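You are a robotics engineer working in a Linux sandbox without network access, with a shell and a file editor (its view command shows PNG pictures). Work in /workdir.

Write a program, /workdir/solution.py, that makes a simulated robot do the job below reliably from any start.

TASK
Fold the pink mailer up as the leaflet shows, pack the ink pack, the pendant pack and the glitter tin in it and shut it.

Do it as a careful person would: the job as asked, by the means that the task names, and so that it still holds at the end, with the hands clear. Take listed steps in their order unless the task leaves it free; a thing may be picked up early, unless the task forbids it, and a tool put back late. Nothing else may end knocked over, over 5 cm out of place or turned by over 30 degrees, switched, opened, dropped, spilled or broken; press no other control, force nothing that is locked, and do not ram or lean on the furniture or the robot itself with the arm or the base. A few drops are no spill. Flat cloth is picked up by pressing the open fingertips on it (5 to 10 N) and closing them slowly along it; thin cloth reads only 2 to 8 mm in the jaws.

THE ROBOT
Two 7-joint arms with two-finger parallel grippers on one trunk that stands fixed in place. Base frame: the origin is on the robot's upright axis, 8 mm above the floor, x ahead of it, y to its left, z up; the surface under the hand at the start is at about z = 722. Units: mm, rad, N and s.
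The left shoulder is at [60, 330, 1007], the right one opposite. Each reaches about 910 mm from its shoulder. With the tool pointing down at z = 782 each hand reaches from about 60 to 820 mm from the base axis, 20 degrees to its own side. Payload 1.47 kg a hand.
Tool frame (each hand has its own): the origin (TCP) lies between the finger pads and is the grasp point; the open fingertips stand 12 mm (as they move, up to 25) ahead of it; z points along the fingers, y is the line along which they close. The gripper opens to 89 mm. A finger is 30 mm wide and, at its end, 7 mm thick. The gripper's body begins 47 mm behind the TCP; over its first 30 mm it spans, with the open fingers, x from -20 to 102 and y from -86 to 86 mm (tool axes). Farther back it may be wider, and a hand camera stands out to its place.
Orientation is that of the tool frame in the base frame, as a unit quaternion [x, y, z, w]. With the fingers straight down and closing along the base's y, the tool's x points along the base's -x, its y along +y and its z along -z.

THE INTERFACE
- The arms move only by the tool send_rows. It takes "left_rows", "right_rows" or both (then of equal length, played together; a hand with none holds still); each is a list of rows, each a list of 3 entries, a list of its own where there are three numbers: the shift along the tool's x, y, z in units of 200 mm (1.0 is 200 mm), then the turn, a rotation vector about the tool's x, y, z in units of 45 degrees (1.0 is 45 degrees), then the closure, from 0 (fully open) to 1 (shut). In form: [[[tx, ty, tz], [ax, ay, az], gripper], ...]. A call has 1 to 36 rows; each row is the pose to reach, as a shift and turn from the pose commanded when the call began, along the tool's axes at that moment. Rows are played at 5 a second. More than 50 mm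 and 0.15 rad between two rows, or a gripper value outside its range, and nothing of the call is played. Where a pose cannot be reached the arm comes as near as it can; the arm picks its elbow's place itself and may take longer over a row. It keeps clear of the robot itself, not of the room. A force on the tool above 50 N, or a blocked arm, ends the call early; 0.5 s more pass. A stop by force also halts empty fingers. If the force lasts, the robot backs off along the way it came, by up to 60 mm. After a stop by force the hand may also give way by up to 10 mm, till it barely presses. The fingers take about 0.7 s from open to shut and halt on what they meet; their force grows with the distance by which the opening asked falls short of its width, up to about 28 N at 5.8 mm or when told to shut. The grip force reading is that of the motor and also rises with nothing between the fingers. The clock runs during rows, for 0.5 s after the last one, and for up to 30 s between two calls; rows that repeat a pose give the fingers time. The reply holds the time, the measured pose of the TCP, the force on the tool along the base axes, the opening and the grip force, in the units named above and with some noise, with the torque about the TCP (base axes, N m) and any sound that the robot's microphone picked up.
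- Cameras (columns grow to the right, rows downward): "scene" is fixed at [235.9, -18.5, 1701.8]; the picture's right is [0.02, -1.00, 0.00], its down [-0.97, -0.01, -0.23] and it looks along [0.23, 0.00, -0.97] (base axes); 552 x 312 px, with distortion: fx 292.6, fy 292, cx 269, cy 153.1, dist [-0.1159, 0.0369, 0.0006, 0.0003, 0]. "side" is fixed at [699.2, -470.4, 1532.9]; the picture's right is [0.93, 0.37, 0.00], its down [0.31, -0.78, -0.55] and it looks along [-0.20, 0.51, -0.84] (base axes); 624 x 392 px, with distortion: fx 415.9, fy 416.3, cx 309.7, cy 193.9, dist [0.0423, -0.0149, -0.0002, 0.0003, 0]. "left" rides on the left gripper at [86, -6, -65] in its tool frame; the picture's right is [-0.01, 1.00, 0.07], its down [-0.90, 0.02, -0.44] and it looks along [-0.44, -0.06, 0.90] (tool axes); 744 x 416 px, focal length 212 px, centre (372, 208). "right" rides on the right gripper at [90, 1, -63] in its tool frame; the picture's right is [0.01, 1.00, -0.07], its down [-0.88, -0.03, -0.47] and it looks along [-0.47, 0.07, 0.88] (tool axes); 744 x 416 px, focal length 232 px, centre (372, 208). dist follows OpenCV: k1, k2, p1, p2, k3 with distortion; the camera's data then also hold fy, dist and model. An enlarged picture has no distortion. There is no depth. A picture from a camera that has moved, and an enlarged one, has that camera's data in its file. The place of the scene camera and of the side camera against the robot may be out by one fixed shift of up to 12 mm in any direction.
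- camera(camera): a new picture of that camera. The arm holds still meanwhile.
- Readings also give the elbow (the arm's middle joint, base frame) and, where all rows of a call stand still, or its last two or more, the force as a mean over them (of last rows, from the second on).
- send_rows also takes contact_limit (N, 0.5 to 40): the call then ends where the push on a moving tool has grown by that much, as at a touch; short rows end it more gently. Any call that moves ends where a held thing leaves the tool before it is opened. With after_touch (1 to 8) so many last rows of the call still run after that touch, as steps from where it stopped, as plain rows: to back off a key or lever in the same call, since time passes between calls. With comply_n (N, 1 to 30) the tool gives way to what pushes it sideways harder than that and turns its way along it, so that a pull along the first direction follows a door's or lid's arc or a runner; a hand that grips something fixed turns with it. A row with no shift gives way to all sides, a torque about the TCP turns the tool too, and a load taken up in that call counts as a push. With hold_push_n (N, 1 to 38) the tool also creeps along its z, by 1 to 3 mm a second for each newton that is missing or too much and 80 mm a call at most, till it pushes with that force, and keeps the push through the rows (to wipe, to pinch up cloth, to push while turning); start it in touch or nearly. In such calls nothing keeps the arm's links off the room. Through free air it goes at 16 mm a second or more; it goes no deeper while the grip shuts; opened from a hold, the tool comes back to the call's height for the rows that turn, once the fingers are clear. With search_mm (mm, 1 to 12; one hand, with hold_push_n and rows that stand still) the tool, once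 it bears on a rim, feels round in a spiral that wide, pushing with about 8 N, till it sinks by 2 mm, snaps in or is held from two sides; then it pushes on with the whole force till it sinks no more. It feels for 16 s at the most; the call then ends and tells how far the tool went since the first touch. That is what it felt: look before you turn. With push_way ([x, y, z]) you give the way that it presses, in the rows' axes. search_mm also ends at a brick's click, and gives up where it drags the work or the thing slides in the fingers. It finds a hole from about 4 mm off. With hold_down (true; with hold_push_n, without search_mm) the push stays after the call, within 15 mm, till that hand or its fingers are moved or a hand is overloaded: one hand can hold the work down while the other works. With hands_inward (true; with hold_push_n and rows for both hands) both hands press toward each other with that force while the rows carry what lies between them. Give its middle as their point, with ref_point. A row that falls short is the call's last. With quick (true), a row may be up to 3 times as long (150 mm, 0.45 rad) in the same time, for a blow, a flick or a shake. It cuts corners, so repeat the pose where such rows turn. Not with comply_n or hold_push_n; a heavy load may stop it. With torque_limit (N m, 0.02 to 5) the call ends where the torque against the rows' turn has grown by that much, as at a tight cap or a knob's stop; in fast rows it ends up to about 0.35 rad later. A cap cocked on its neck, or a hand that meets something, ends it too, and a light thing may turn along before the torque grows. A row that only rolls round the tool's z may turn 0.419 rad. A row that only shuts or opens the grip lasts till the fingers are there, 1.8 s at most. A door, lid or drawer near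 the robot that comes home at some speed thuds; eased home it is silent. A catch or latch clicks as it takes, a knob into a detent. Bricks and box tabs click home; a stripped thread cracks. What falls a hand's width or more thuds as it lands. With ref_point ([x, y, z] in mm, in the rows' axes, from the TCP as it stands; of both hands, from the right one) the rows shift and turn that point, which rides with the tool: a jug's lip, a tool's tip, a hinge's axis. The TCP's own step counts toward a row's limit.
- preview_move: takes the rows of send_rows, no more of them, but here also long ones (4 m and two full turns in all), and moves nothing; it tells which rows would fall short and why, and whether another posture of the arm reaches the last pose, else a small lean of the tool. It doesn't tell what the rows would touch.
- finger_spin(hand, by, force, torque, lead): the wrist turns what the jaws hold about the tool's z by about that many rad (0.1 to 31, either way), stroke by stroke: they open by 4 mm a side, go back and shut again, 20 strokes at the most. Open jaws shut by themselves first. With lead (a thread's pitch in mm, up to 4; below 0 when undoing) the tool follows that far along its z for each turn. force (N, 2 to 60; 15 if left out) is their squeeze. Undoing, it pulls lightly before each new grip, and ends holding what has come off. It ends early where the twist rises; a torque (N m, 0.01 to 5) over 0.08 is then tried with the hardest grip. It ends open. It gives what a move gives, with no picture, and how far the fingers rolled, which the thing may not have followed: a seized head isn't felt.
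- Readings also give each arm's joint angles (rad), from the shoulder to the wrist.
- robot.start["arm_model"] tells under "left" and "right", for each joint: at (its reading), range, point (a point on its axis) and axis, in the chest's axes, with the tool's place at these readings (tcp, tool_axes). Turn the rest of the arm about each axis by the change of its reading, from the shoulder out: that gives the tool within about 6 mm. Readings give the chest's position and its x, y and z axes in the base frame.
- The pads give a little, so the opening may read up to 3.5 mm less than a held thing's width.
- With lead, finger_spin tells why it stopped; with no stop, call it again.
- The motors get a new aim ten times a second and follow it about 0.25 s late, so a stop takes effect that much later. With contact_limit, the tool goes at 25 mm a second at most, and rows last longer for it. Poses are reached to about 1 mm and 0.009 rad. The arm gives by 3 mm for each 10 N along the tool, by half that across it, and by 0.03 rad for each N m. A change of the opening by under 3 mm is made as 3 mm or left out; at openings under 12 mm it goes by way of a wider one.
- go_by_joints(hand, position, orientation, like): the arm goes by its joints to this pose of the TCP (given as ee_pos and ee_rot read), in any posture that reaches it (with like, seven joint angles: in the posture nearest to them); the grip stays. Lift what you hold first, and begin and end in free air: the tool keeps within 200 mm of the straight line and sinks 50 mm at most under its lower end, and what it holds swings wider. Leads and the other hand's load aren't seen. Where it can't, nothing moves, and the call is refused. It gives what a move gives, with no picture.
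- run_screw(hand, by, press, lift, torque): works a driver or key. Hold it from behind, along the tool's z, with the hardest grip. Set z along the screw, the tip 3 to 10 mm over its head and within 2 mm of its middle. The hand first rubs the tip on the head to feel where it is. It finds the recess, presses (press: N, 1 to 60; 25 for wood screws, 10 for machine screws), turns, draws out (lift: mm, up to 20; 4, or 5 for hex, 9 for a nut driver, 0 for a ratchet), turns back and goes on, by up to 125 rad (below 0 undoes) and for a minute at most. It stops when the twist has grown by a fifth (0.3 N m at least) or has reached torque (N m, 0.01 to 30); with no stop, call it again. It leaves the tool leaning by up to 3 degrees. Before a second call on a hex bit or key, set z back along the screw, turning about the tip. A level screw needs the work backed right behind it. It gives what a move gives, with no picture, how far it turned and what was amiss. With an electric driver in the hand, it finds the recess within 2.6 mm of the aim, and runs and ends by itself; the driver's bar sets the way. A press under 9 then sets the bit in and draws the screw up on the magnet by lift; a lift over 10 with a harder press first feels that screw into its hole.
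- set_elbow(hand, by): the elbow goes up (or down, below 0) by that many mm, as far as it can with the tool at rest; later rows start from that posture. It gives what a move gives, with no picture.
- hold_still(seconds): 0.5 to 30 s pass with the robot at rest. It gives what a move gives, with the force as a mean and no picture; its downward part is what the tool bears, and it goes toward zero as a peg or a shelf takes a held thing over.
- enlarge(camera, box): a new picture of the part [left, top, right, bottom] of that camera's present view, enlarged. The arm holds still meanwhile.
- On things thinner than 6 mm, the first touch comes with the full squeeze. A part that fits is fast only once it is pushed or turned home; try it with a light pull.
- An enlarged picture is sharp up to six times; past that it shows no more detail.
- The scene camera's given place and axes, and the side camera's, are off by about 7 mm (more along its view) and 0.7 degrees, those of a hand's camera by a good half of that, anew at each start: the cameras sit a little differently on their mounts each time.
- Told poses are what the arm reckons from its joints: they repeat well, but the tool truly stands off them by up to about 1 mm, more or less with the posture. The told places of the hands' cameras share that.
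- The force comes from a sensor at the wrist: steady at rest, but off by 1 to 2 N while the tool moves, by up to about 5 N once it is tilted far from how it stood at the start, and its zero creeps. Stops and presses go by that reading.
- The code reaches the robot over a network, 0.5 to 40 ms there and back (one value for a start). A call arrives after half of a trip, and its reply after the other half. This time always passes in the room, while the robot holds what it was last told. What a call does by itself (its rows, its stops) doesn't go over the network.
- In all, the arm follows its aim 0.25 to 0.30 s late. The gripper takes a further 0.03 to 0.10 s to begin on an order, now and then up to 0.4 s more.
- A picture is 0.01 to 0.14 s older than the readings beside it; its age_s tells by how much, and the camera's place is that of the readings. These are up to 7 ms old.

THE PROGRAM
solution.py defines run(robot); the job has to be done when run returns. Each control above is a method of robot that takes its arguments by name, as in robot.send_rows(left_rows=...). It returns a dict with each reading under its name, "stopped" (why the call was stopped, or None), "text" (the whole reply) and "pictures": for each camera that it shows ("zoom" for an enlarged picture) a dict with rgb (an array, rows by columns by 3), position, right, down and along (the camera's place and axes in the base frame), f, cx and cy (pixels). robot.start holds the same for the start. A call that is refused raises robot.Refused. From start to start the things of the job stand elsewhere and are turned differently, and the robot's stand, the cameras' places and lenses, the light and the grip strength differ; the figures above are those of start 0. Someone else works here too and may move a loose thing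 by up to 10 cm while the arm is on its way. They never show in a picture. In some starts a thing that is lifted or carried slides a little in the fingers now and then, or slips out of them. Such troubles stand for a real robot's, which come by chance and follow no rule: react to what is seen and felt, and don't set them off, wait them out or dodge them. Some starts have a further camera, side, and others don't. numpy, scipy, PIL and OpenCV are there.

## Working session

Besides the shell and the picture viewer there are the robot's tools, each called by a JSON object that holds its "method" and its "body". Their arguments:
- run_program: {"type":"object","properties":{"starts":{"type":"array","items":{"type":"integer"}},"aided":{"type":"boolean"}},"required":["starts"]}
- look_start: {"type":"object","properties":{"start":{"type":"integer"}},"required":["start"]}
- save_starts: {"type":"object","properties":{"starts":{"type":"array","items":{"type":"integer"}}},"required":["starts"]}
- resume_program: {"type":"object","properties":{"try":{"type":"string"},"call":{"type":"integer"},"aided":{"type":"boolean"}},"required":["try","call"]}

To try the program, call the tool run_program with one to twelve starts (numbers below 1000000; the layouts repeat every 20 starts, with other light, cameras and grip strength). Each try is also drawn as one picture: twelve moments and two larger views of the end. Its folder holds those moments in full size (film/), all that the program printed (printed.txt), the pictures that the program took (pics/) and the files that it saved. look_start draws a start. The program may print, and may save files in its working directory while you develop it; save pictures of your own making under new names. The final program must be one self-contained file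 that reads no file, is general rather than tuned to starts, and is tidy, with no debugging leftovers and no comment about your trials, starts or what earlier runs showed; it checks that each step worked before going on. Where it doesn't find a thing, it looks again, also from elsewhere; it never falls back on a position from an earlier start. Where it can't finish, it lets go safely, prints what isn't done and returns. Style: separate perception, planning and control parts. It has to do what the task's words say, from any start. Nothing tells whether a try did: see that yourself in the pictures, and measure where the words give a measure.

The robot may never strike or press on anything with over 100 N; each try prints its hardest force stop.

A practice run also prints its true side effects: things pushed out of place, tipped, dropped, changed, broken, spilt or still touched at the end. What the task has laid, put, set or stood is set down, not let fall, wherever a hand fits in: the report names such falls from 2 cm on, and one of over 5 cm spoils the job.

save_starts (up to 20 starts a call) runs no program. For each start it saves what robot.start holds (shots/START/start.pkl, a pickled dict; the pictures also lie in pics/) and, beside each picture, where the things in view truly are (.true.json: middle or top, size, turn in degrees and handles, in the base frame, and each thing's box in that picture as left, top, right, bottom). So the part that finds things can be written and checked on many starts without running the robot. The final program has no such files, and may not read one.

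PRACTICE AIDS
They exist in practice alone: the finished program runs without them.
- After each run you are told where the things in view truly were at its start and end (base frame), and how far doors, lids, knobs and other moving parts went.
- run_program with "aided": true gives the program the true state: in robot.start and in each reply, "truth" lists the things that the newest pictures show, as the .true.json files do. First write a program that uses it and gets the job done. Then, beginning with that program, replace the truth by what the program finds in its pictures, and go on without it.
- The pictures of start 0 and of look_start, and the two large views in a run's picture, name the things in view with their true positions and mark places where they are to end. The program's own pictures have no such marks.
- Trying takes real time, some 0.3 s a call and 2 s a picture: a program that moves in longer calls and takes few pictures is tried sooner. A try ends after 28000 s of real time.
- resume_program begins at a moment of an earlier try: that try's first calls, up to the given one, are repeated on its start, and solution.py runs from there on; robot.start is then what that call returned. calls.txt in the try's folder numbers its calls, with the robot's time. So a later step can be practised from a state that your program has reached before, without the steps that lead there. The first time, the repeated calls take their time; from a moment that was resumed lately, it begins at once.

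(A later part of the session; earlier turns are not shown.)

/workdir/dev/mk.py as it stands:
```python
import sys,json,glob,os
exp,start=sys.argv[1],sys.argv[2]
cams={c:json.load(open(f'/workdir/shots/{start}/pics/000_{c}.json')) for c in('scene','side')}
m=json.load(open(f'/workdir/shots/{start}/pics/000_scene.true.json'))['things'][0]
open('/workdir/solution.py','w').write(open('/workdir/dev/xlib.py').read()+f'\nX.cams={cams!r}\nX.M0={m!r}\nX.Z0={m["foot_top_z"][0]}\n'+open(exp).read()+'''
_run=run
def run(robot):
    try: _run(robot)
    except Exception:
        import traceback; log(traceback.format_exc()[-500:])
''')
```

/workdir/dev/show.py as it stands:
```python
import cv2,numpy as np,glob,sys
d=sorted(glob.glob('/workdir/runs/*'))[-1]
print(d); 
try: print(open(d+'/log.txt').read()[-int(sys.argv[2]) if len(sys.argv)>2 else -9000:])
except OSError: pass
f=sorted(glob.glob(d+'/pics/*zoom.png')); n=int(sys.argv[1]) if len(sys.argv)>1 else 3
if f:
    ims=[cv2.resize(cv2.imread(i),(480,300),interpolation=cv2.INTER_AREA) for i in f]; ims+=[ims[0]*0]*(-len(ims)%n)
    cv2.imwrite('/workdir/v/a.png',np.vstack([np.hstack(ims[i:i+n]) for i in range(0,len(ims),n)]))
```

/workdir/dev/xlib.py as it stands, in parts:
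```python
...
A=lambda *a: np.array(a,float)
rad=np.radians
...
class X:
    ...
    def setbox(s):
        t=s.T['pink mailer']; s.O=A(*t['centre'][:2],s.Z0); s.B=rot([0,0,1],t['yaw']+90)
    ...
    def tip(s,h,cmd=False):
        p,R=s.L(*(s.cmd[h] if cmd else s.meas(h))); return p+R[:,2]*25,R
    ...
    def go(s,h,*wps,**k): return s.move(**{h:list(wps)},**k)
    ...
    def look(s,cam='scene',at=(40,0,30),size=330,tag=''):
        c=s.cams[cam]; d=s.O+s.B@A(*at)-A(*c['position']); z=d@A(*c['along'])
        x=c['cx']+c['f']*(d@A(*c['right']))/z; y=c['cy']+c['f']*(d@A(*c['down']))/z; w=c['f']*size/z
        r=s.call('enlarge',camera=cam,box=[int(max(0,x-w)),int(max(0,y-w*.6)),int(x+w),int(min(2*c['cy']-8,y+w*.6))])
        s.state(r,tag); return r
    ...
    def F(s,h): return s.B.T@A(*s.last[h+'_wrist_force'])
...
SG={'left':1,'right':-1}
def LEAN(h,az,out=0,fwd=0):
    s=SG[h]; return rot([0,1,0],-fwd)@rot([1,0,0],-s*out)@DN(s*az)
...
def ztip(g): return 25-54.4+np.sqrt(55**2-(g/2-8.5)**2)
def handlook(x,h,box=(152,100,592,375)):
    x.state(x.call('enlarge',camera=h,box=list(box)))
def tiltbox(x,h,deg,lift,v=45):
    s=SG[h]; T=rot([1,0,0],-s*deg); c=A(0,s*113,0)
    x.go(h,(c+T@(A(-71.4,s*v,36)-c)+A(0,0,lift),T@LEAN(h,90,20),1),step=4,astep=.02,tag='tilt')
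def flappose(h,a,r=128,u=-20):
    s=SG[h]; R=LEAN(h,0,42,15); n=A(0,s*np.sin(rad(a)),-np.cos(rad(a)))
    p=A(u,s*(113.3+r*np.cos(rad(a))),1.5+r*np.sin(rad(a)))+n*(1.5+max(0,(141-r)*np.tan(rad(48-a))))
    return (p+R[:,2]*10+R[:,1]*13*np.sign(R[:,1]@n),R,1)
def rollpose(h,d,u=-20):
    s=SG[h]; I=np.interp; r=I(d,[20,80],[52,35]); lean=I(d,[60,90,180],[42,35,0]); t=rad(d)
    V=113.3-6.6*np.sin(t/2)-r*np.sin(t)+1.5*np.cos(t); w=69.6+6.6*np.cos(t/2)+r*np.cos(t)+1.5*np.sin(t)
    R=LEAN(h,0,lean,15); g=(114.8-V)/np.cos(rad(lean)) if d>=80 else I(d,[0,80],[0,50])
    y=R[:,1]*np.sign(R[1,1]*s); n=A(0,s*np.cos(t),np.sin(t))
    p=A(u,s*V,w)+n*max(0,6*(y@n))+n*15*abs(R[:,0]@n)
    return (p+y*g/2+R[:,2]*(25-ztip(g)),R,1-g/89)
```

View /workdir/v/a.png

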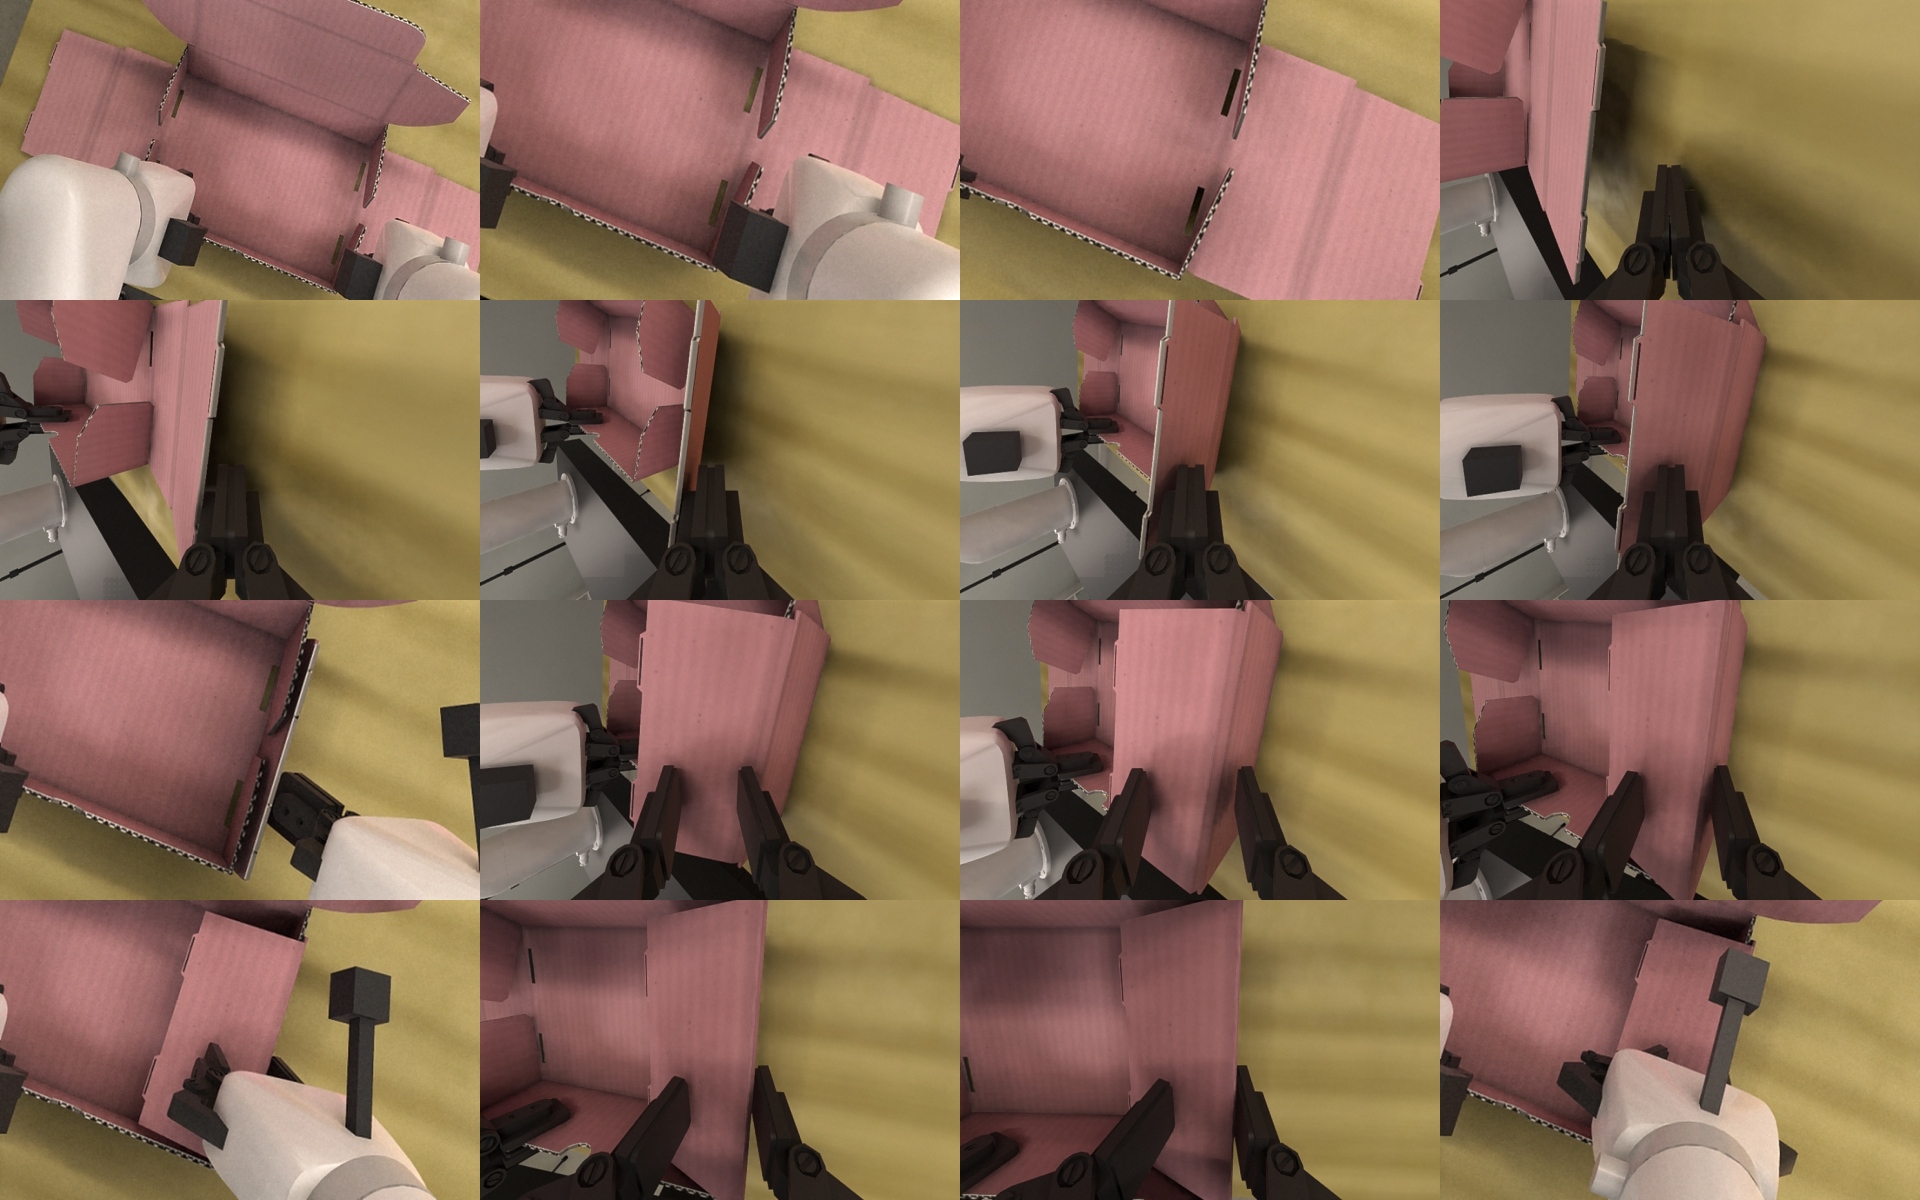

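```bash
cd /workdir
python3 - <<'E'
s=open('/workdir/dev/xlib.py').read()
s=s.replace("    return (p+R[:,2]*10+R[:,1]*13*np.sign(R[:,1]@n),R,1)","    p=p+R[:,2]*10+R[:,1]*13*np.sign(R[:,1]@n)\n    return (p-R[:,2]*max(0,(11-p[2])/-R[2,2]),R,1)")
s+='''
def earhold(x,h,n=20):
    s=SG[h]; R=LEAN(h,90)
    P=lambda u,w,g: ([u,s*112,w-(25-ztip(g))],R,1-g/89)
    x.go(h,P(-10,110,89),P(0,80,89)); x.go(h,P(0,75,89),P(-1,71,85),P(-2,68,76),P(-3,65,66),P(-3,62,58),P(-3,61,58),step=1.5,tag='ears')
    x.go(h,*[P(-3,61,58)]*3,hold_push_n=n,hold_down=True,tag='hold')
'''
open('/workdir/dev/xlib.py','w').write(s)
E
cat > dev/e13.py <<'E'
def run(robot):
    x=X(robot)
    def LK(t): x.look('scene',(0,0,40),200,t)
    LK(''); x.setbox()
    h='right'
    p=flappose(h,12)
    x.go(h,([-20,-300,120],p[1],1))
    tiltbox(x,'left',7,12)
    x.go(h,(p[0]+A(0,-35,0),),p,tag='under')
    tiltbox(x,'left',0,0); handlook(x,h)
    x.go(h,*[flappose(h,a) for a in range(15,96,5)],step=8,tag=f'a95')
    x.go(h,*[flappose(h,a) for a in range(90,29,-10)]); LK('rel')
    x.go('left',([-73,45,38],None,.5),([-78,45,38],),([-80,70,110],)); LK(''); x.setbox()
    earhold(x,'left'); handlook(x,'left'); LK(''); x.setbox()
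    x.go(h,*[flappose(h,a) for a in range(30,91,10)],tag=f'a90'); handlook(x,h)
    for a0,a1 in((10,60),(70,90),(100,120)):
        x.go(h,*[rollpose(h,a) for a in range(a0,a1+1,10)],step=3,tag=f'd{a1}'); handlook(x,h)
    LK('')
    for a0,a1 in((130,150),(160,180)):
        x.go(h,*[rollpose(h,a) for a in range(a0,a1+1,10)],step=3,astep=.03,tag=f'd{a1}'); handlook(x,h)
    LK('')
E
python3 dev/mk.py dev/e13.py 1
```

```text
(no output)
```

{"method": "resume_program", "body": {"try": "021_start1", "call": 184, "aided": true}}

```text
start 1: the program ran to its end; ended at 350 s after 30 calls; force stops 0; side effects: gift mailer left front ear is still touched; gift mailer left back ear is still touched; gift mailer right side is still touched; gift mailer right inner is still touched; picture: runs/023_start1/film.png
truly, at the start (base frame, mm): pink mailer middle [401.0, -6.0, 729.0], turned -96.0 degrees; ink pack middle [584.0, -274.0, 737.0], turned 99.0 degrees; pink mailer inside top [405.0, -6.0, 731.0], turned -96.0 degrees; pendant pack middle [732.0, 191.0, 736.0], turned 12.0 degrees; glitter tin middle [573.0, 238.0, 736.0], turned -98.0 degrees; pink mailer right back ear middle [489.0, -159.0, 729.0], turned to 0.0 degrees (shut 90.0, open 0.0); pink mailer right outer wall middle [385.0, -153.0, 729.0], turned to 0.0 degrees (shut 90.0, open 0.0); pink mailer right wall top middle [381.0, -190.0, 729.0], turned to 0.0 degrees (shut 90.0, open 0.0); pink mailer right inner wall middle [377.0, -226.0, 729.0], turned to 0.0 degrees (shut 90.0, open 0.0); pink mailer left wall top middle [420.0, 178.0, 729.0], turned to 0.0 degrees (shut 90.0, open 0.0); pink mailer left outer wall middle [417.0, 141.0, 729.0], turned to 0.0 degrees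 (shut 90.0, open 0.0); pink mailer left inner wall middle [424.0, 214.0, 729.0], turned to 0.0 degrees (shut 90.0, open 0.0); pink mailer left back ear middle [520.0, 124.0, 729.0], turned to 0.0 degrees (shut 90.0, open 0.0); pink mailer back wall middle [506.0, -17.0, 729.0], turned to -0.0 degrees (shut 90.0, open 0.0); pink mailer right front ear middle [282.0, -136.0, 729.0], turned to -0.0 degrees (shut 90.0, open 0.0); pink mailer right lid wing middle [597.0, -156.0, 729.0], turned to 0.0 degrees (shut 90.0, open 0.0)
truly, at the end (base frame, mm): pink mailer middle [403.0, 5.0, 729.0], turned -97.0 degrees; ink pack middle [584.0, -274.0, 737.0], turned 99.0 degrees; pink mailer inside top [407.0, 4.0, 731.0], turned -97.0 degrees; pendant pack middle [732.0, 191.0, 736.0], turned 12.0 degrees; glitter tin middle [573.0, 238.0, 736.0], turned -98.0 degrees; pink mailer right wall top middle [389.0, -104.0, 799.0], turned to 60.9 degrees (shut 90.0, open 0.0); pink mailer right inner wall middle [389.0, -101.0, 767.0], turned to 118.8 degrees (shut 90.0, open 0.0); pink mailer right outer wall middle [389.0, -107.0, 764.0], turned to 90.4 degrees (shut 90.0, open 0.0); pink mailer right front ear middle [351.0, -99.0, 762.0], turned to 90.0 degrees (shut 90.0, open 0.0); pink mailer left front ear middle [378.0, 118.0, 762.0], turned to 90.4 degrees (shut 90.0, open 0.0); pink mailer left back ear middle [455.0, 110.0, 762.0], turned to 88.7 degrees (shut 90.0, open 0.0); pink mailer right back ear middle [427.0, -109.0, 762.0], turned to 90.0 degrees (shut 90.0, open 0.0); pink mailer left outer wall middle [421.0, 151.0, 730.0], turned to 0.0 degrees (shut 90.0, open 0.0); pink mailer left wall top middle [426.0, 188.0, 730.0], turned to 0.2 degrees (shut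 90.0, open 0.0); pink mailer right lid wing middle [457.0, -131.0, 869.0], turned to -1.6 degrees (shut 90.0, open 0.0); pink mailer left lid wing middle [488.0, 123.0, 869.0], turned to -0.1 degrees (shut 90.0, open 0.0)
truly, parts that move: pink mailer right back ear turns from 90 (shut) to 0 (open) degrees: 0 at the start, 0 to 91 on the way, 90 at the end; pink mailer right outer wall turns from 90 (shut) to 0 (open) degrees: 0 at the start, 0 to 90.4 on the way, 90.4 at the end; pink mailer right wall top turns from 90 (shut) to 0 (open) degrees: 0 at the start, -0.1 to 65.5 on the way, 60.9 at the end; pink mailer right inner wall turns from 90 (shut) to 0 (open) degrees: 0 at the start, 0 to 118.8 on the way, 118.8 at the end; pink mailer left wall top turns from 90 (shut) to 0 (open) degrees: 0 at the start, 0 to 0.2 on the way, 0.2 at the end; pink mailer left outer wall turns from 90 (shut) to 0 (open) degrees: 0 at the start, 0 to 6.2 on the way, 0 at the end; pink mailer left inner wall turns from 90 (shut) to 0 (open) degrees: 0 at the start, 0 to 0.1 on the way, 0.1 at the end; pink mailer left back ear turns from 90 (shut) to 0 (open) degrees: 0 at the start, 0 to 88.8 on the way, 88.7 at the end
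```

```bash
cd /workdir && python3 dev/show.py 4
```

```text
/workdir/runs/023_start1
#1 LOOK  [401.0, -8.0, 730.0] -94.0 0 BW=71 FW=90 LBE=86 LFE=87 RBE=84 RFE=80
#3 tilt l -71.5,50.0,54.1 e -0.1,0.1,-1.9 F -1.8,-0.2,0.8 gap 2.9  
#4 under r -18.6,-251.8,10.8 F 1.4,0.7,-1.0  
#5 tilt l -71.2,45.1,37.6 e 0.2,0.1,1.6 F -1.8,3.0,6.2 gap 2.9  
#6 LOOK  [401.0, -7.0, 730.0] -94.0 0 BW=71 FW=90 LBE=86 LFE=87 LOW=1 RBE=84 RFE=80 RIW=4 ROW=8 RWT=4
#7 a95 r -15.2,-106.8,113.9 F 0.7,-0.2,-0.5 oF -1.0,1.4,6.4  
#9 LOOK rel [401.0, -7.0, 729.0] -94.0 0 BW=71 FW=90 LBE=86 LFE=87 LOW=1 RBE=84 RFE=86 RIW=1 ROW=41 RWT=1
#11 LOOK  [401.0, -7.0, 729.0] -94.0 0 FW=72 LBE=86 LFE=87 LOW=1 RBE=84 RFE=80 RIW=1 ROW=41 RWT=1
#13 ears l -1.7,111.0,60.1 e 1.3,-1.0,2.5 F -0.8,0.6,6.5 gap 58.5  
#14 hold l -1.6,110.1,51.0 F -1.6,-0.3,8.1 gap 60.3  
#15 LOOK  [404.0, -8.0, 729.0] -94.0 0 BW=92 FW=92 LBE=87 LFE=88 RIW=1 ROW=37 RWT=1
#16 LOOK  [404.0, -8.0, 729.0] -94.0 0 BW=92 FW=92 LBE=87 LFE=88 RIW=1 ROW=37 RWT=1
#17 a90 r -15.5,-117.3,114.2 F 1.0,-0.4,-0.9 oF -3.0,1.9,20.4  
#18 LOOK  [404.0, -8.0, 730.0] -94.0 0 LBE=87 LFE=89 RBE=90 RFE=90 RIW=5 RLW=-2 ROW=86 RWT=6
#19 d60 r -14.7,-92.2,89.4 e 2.0,-1.3,1.9 F 2.2,-3.7,5.3 gap 35.9 oF -1.6,1.7,19.6  
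#20 LOOK  [404.0, -8.0, 729.0] -94.0 0 LBE=87 LFE=89 RBE=90 RFE=90 RIW=16 RLW=-4 ROW=90 RWT=38
#21 d90 r -14.5,-96.9,65.2 e 1.4,-3.8,1.1 F 2.0,-8.7,5.2 gap 54.1 oF 0.1,1.1,18.4  
#22 LOOK  [404.0, -8.0, 729.0] -94.0 0 LBE=88 LFE=89 RBE=90 RFE=90 RIW=18 RLW=-2 ROW=90 RWT=65
#23 d120 r -16.2,-94.6,53.0 e 1.4,-0.9,2.0 F 0.9,-4.2,7.2 gap 45.5 oF -0.2,-0.2,6.5  
#24 LOOK  [405.0, 2.0, 729.0] -96.0 0 LBE=88 LFE=89 RBE=90 RFE=90 RIW=67 RLW=-2 ROW=90 RWT=66
#25 LOOK  [405.0, 2.0, 729.0] -96.0 0 LBE=88 LFE=89 RBE=90 RFE=90 RIW=67 RLW=-2 ROW=90 RWT=66
#26 d150 r -17.7,-99.3,41.5 e 1.7,0.5,1.1 F 3.6,0.9,1.9 gap 42.1 oF -0.3,-0.2,6.1  
#27 LOOK  [403.0, 5.0, 729.0] -97.0 0 LBE=89 LFE=90 RBE=90 RFE=90 RIW=108 RLW=-2 ROW=90 RWT=61
#28 d180 r -18.2,-105.5,42.8 e 1.9,4.5,7.7 F 1.2,2.8,14.6 gap 40.8 oF -0.2,-0.4,5.9  
#29 LOOK  [403.0, 5.0, 729.0] -97.0 0 LBE=89 LFE=90 RBE=90 RFE=90 RIW=119 RLW=-2 ROW=90 RWT=61
#30 LOOK  [403.0, 5.0, 729.0] -97.0 0 LBE=89 LFE=90 RBE=90 RFE=90 RIW=119 RLW=-2 ROW=90 RWT=61
```

View /workdir/v/a.png

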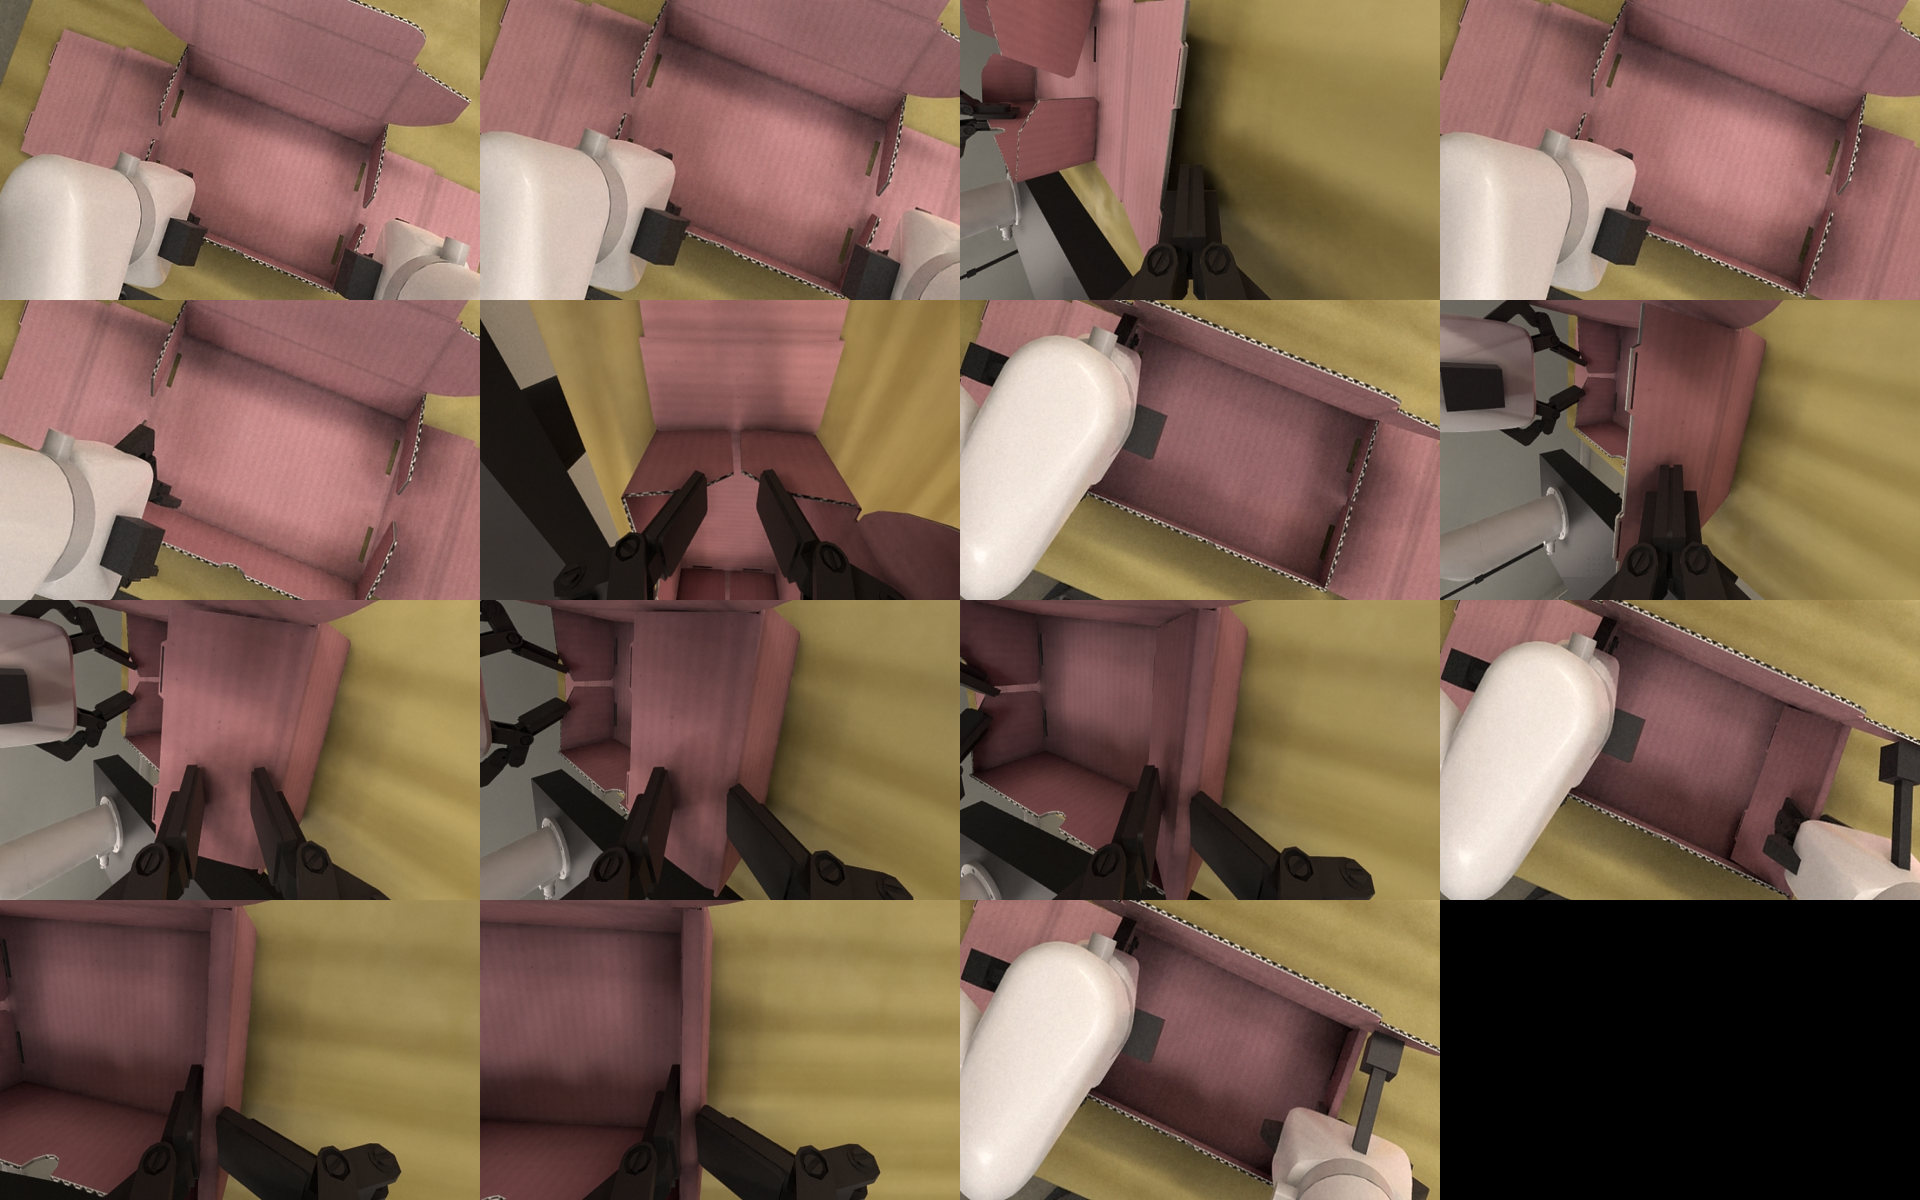

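```bash
cd /workdir
python3 - <<'E'
s=open('/workdir/dev/xlib.py').read()
s=s.replace("R=LEAN(h,0,lean,15); g=(114.8-V)/np.cos(rad(lean)) if d>=80 else I(d,[0,80],[0,50])","R=LEAN(h,0,lean,18); g=(114.8+I(d,[90,120,180],[9,2,2])-V)/np.cos(rad(lean)) if d>=80 else I(d,[0,50,80],[0,55,60])")
s=s.replace("def flappose(h,a,r=128,u=-20)","def flappose(h,a,r=128,u=-25)").replace("def rollpose(h,d,u=-20)","def rollpose(h,d,u=-25)").replace("LEAN(h,0,42,15)","LEAN(h,0,42,18)")
s=s.replace("P(0,75,89),P(-1,71,85),P(-2,68,76),P(-3,65,66),P(-3,62,58),P(-3,61,58)","P(0,75,89),P(0,71,87),P(0,68,80),P(0,65,73),P(0,63,66),P(0,62,66)").replace("*[P(-3,61,58)]*3","*[P(0,62,66)]*3").replace("def earhold(x,h,n=20)","def earhold(x,h,n=12)")
open('/workdir/dev/xlib.py','w').write(s)
E
cat > dev/e14.py <<'E'
def run(robot):
    x=X(robot)
    def LK(t): x.look('scene',(0,0,40),200,t)
    LK(''); x.setbox()
    h='right'
    earhold(x,'left'); handlook(x,'left'); LK(''); x.setbox()
    x.go(h,*[flappose(h,a) for a in range(30,91,10)],tag=f'a90'); handlook(x,h)
    for a0,a1 in((10,60),(70,90),(100,120),(130,150),(160,180)):
        x.go(h,*[rollpose(h,a) for a in range(a0,a1+1,10)],step=3,astep=.03,tag=f'd{a1}'); handlook(x,h)
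    p,R,g=rollpose(h,180); p[1]=-110
    x.go(h,(p,R,1),(p,R,1),(p,R,1),tag='pinch'); handlook(x,h)
    for d in(3,6,9,12):
        x.go(h,(p-A(0,0,d),),step=1,tag='down'); handlook(x,h)
        if x.F(h)[2]>30: break
    x.go(h,(p,R,.6),(p,R,.6),(p+A(0,0,60),)); handlook(x,h); LK('')
E
python3 dev/mk.py dev/e14.py 1
```

```text
(no output)
```

{"method": "resume_program", "body": {"try": "023_start1", "call": 195, "aided": true}}

```text
start 1: the program ran to its end; ended at 356 s after 29 calls; force stops 0; side effects: gift mailer left front ear is still touched; gift mailer left dust is still touched; gift mailer left back ear is still touched; picture: runs/024_start1/film.png
truly, at the start (base frame, mm): pink mailer middle [401.0, -6.0, 729.0], turned -96.0 degrees; ink pack middle [584.0, -274.0, 737.0], turned 99.0 degrees; pink mailer inside top [405.0, -6.0, 731.0], turned -96.0 degrees; pendant pack middle [732.0, 191.0, 736.0], turned 12.0 degrees; glitter tin middle [573.0, 238.0, 736.0], turned -98.0 degrees; pink mailer right back ear middle [489.0, -159.0, 729.0], turned to 0.0 degrees (shut 90.0, open 0.0); pink mailer right outer wall middle [385.0, -153.0, 729.0], turned to 0.0 degrees (shut 90.0, open 0.0); pink mailer right wall top middle [381.0, -190.0, 729.0], turned to 0.0 degrees (shut 90.0, open 0.0); pink mailer right inner wall middle [377.0, -226.0, 729.0], turned to 0.0 degrees (shut 90.0, open 0.0); pink mailer left wall top middle [420.0, 178.0, 729.0], turned to 0.0 degrees (shut 90.0, open 0.0); pink mailer left outer wall middle [417.0, 141.0, 729.0], turned to 0.0 degrees (shut 90.0, open 0.0); pink mailer left inner wall middle [424.0, 214.0, 729.0], turned to 0.0 degrees (shut 90.0, open 0.0); pink mailer left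 back ear middle [520.0, 124.0, 729.0], turned to 0.0 degrees (shut 90.0, open 0.0); pink mailer back wall middle [506.0, -17.0, 729.0], turned to -0.0 degrees (shut 90.0, open 0.0); pink mailer right front ear middle [282.0, -136.0, 729.0], turned to -0.0 degrees (shut 90.0, open 0.0); pink mailer right lid wing middle [597.0, -156.0, 729.0], turned to 0.0 degrees (shut 90.0, open 0.0)
truly, at the end (base frame, mm): pink mailer middle [402.0, -8.0, 730.0], turned -94.0 degrees; ink pack middle [584.0, -274.0, 737.0], turned 99.0 degrees; pink mailer inside top [406.0, -8.0, 731.0], turned -94.0 degrees; pendant pack middle [732.0, 191.0, 736.0], turned 12.0 degrees; glitter tin middle [573.0, 238.0, 736.0], turned -98.0 degrees; pink mailer left back ear middle [449.0, 100.0, 763.0], turned to 87.5 degrees (shut 90.0, open 0.0); pink mailer left front ear middle [372.0, 105.0, 761.0], turned to 88.2 degrees (shut 90.0, open 0.0); pink mailer right inner wall middle [393.0, -133.0, 803.0], turned to 63.4 degrees (shut 90.0, open 0.0); pink mailer left outer wall middle [412.0, 139.0, 730.0], turned to 0.4 degrees (shut 90.0, open 0.0); pink mailer right wall top middle [391.0, -164.0, 786.0], turned to 41.2 degrees (shut 90.0, open 0.0); pink mailer right front ear middle [356.0, -116.0, 761.0], turned to 88.9 degrees (shut 90.0, open 0.0); pink mailer right outer wall middle [392.0, -143.0, 756.0], turned to 51.1 degrees (shut 90.0, open 0.0); pink mailer left wall top middle [415.0, 176.0, 730.0], turned to 0.2 degrees (shut 90.0, open 0.0); pink mailer left lid wing middle [491.0, 114.0, 869.0], turned to -0.7 degrees (shut 90.0, open 0.0); pink mailer right back ear middle [433.0, -123.0, 763.0], turned to 86.6 degrees (shut 90.0, open 0.0); pink mailer right lid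 wing middle [472.0, -141.0, 869.0], turned to 0.5 degrees (shut 90.0, open 0.0)
truly, parts that move: pink mailer right back ear turns from 90 (shut) to 0 (open) degrees: 0 at the start, 0 to 91 on the way, 86.6 at the end; pink mailer right outer wall turns from 90 (shut) to 0 (open) degrees: 0 at the start, 0 to 90.4 on the way, 51.1 at the end; pink mailer right wall top turns from 90 (shut) to 0 (open) degrees: 0 at the start, -0.1 to 72.7 on the way, 41.2 at the end; pink mailer right inner wall turns from 90 (shut) to 0 (open) degrees: 0 at the start, 0 to 110.8 on the way, 63.4 at the end; pink mailer left wall top turns from 90 (shut) to 0 (open) degrees: 0 at the start, 0 to 0.2 on the way, 0.2 at the end; pink mailer left outer wall turns from 90 (shut) to 0 (open) degrees: 0 at the start, 0 to 6.2 on the way, 0.4 at the end; pink mailer left inner wall turns from 90 (shut) to 0 (open) degrees: 0 at the start, 0 to 0.1 on the way, 0.1 at the end; pink mailer left back ear turns from 90 (shut) to 0 (open) degrees: 0 at the start, 0 to 87.7 on the way, 87.5 at the end
```

```bash
cd /workdir && python3 dev/show.py 4
```

```text
/workdir/runs/024_start1
#1 LOOK  [401.0, -7.0, 729.0] -94.0 0 FW=72 LBE=86 LFE=87 LOW=1 RBE=84 RFE=80 RIW=1 ROW=41 RWT=1
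#3 ears l 1.7,110.9,60.1 e 1.7,-1.1,3.3 F -0.8,-0.6,5.3 gap 65.5  
#4 hold l 2.0,110.7,55.1 F -0.7,0.4,5.7 gap 68.4  
#5 LOOK  [401.0, -7.0, 729.0] -94.0 0 BW=87 FW=91 LBE=86 LFE=88 LLW=-1 LOW=1 RIW=1 ROW=38 RWT=1
#6 LOOK  [401.0, -7.0, 729.0] -94.0 0 BW=87 FW=91 LBE=86 LFE=88 LLW=-1 LOW=1 RIW=1 ROW=38 RWT=1
#7 a90 r -20.9,-117.6,113.8 F 1.2,0.1,-0.3 oF -4.0,-0.5,11.1  
#8 LOOK  [402.0, -7.0, 729.0] -94.0 0 LBE=87 LFE=89 LLW=-1 LOW=1 RBE=89 RFE=90 RIW=3 ROW=88 RWT=4
#9 d60 r -19.1,-96.3,81.1 F 2.2,0.8,1.8 gap 56.7 oF -4.2,0.6,11.1  
#10 LOOK  [402.0, -7.0, 729.0] -94.0 0 LBE=87 LFE=89 LLW=-1 LOW=1 RBE=90 RFE=90 RIW=13 ROW=90 RWT=42
#11 d90 r -19.0,-95.9,61.3 F 1.4,-0.0,2.7 gap 60.3 oF -4.0,-0.8,10.7  
#12 LOOK  [402.0, -7.0, 729.0] -94.0 0 LBE=87 LFE=89 LLW=-1 LOW=1 RBE=90 RFE=90 RIW=14 ROW=90 RWT=68
#13 d120 r -22.2,-93.8,51.5 F 1.4,1.0,2.5 gap 44.5 oF -1.7,1.3,12.6  
#14 LOOK  [402.0, -7.0, 729.0] -94.0 0 FW=91 LBE=87 LFE=88 LLW=-1 LOW=1 RBE=90 RFE=90 RIW=43 ROW=90 RWT=72
#15 d150 r -24.0,-100.3,40.5 F 1.6,-0.2,1.6 gap 29.6 oF -1.3,0.0,10.9  
#16 LOOK  [402.0, -7.0, 729.0] -94.0 0 FW=91 LBE=88 LFE=89 LLW=-1 LOW=1 RBE=90 RFE=90 RIW=76 ROW=89 RWT=73
#17 d180 r -25.3,-108.2,36.0 e -0.2,2.8,0.9 F 1.1,5.3,0.0 gap 14.0 oF -1.6,-0.0,11.3  
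#18 LOOK  [401.0, -7.0, 730.0] -94.0 0 FW=91 LBE=88 LFE=89 LLW=-1 RBE=90 RFE=90 RIW=101 ROW=90 RWT=72
#19 pinch r -25.3,-110.1,35.7 F 0.3,0.1,3.7 gap 9.1 oF -1.6,-0.1,11.0  
#20 LOOK  [401.0, -7.0, 729.0] -94.0 0 FW=91 LBE=88 LFE=89 LLW=-1 RBE=90 RFE=90 RIW=111 ROW=90 RWT=69
#21 down r -25.3,-110.1,35.7 e -0.2,-0.1,3.6 F -3.6,-2.2,14.9 gap 9.1 oF -3.5,0.7,13.6  
#22 LOOK  [401.0, -7.0, 729.0] -94.0 0 FW=91 LBE=88 LFE=89 LLW=-1 RBE=90 RFE=90 RIW=111 ROW=90 RWT=69
#23 down r -25.3,-110.0,35.7 e -0.1,-0.0,6.6 F -8.3,-4.8,26.3 gap 9.1 oF -2.0,0.1,11.4  
#24 LOOK  [401.0, -7.0, 729.0] -94.0 0 FW=91 LBE=88 LFE=89 LLW=-1 RBE=90 RFE=90 RIW=111 ROW=90 RWT=69
#25 down r -24.6,-110.2,34.1 e 0.6,-0.2,8.0 F -8.6,-5.9,31.1 gap 9.1 oF -1.8,-0.3,11.2  
#26 LOOK  [401.0, -7.0, 729.0] -94.0 0 FW=91 LBE=88 LFE=89 LLW=-1 RBE=90 RFE=90 RIW=111 ROW=90 RWT=69
#28 LOOK  [402.0, -8.0, 730.0] -94.0 0 LBE=88 LFE=88 LLW=-1 RBE=87 RFE=89 RIW=64 ROW=51 RWT=41
#29 LOOK  [402.0, -8.0, 730.0] -94.0 0 LBE=88 LFE=88 LLW=-1 RBE=87 RFE=89 RIW=63 ROW=51 RWT=41
```

View /workdir/v/a.png

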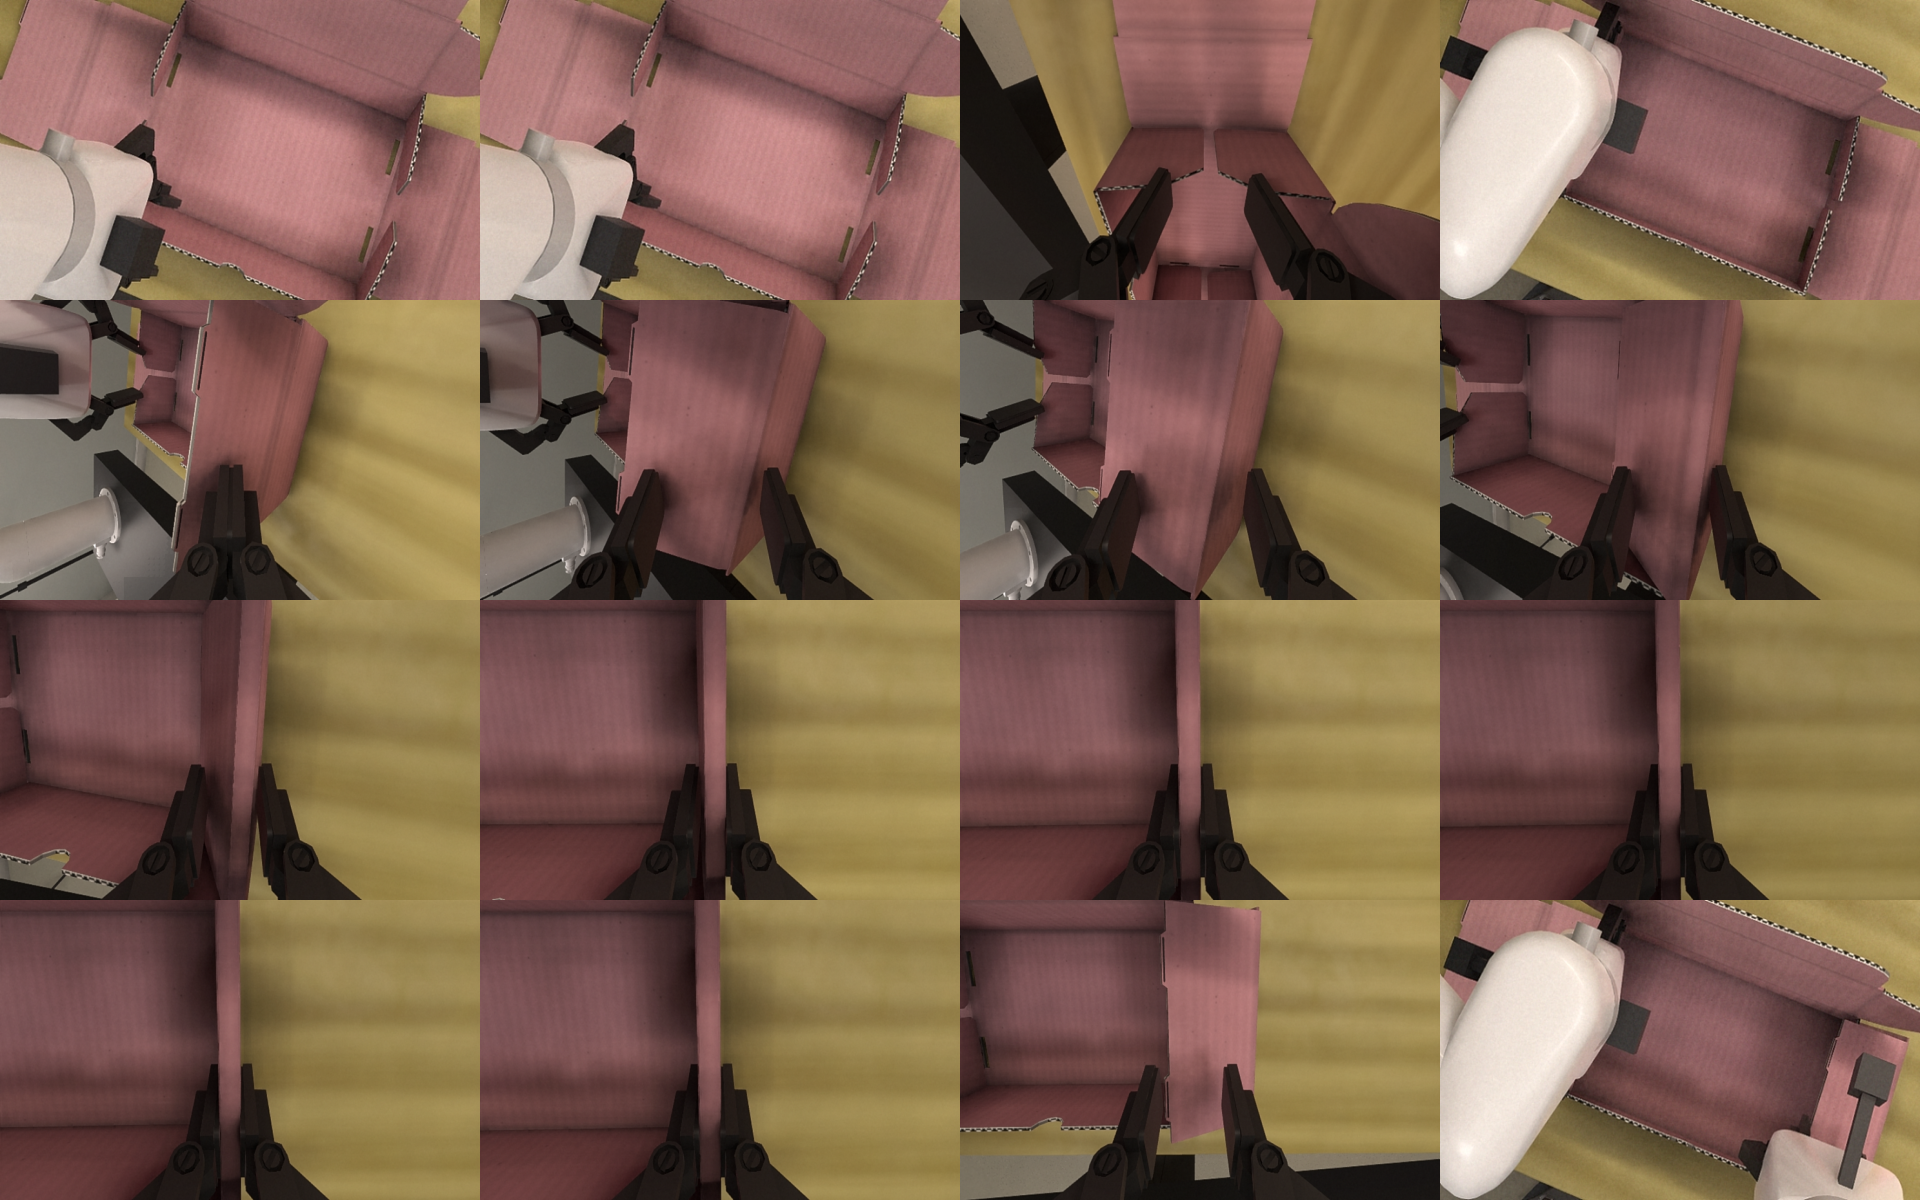

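```bash
cd /workdir
cat >> dev/xlib.py <<'E'
def apose(h,V,w,g,lean,u=-25,fwd=18):
    s=SG[h]; R=LEAN(h,0,lean,fwd); y=R[:,1]*np.sign(R[1,1]*s)
    return (A(u,s*V,w+15*abs(R[2,0]))+y*g/2+R[:,2]*(25-ztip(g)),R,1-g/89)
E
cat > dev/e15.py <<'E'
def run(robot):
    x=X(robot)
    def LK(t): x.look('scene',(0,0,40),200,t)
    LK(''); x.setbox()
    h='right'
    for w in(73,71,69,67):
        x.go(h,apose(h,100,w,60,35),step=3,tag=f'w{w}'); handlook(x,h)
    x.go(h,apose(h,73,65,60,33),step=3,tag=f'out'); handlook(x,h)
    for a0,a1 in((110,120),(130,150),(160,180)):
        x.go(h,*[rollpose(h,a) for a in range(a0,a1+1,10)],step=3,astep=.03,tag=f'd{a1}'); handlook(x,h)
    p,R,g=rollpose(h,180); p[1]=-110
    x.go(h,(p,R,1),(p,R,1),(p,R,1),tag='pinch'); handlook(x,h)
    x.go(h,(p,R,.8),(p,R,.8),(p,R,.8)); handlook(x,h)
    for w in(18,14,10,7):
        x.go(h,apose(h,102,w,16,0,-20,25),step=3,tag=f'deep{w}'); handlook(x,h)
        if x.F(h)[2]>8: break
    p=x.tip(h,1)[0]
    x.go(h,(p,None,1),(p,None,1),(p,None,1),tag='pinch'); handlook(x,h)
    x.go(h,(p,None,.7),(p,None,.7),(p+A(0,0,40),)); handlook(x,h)
E
python3 dev/mk.py dev/e15.py 1
```

```text
(no output)
```

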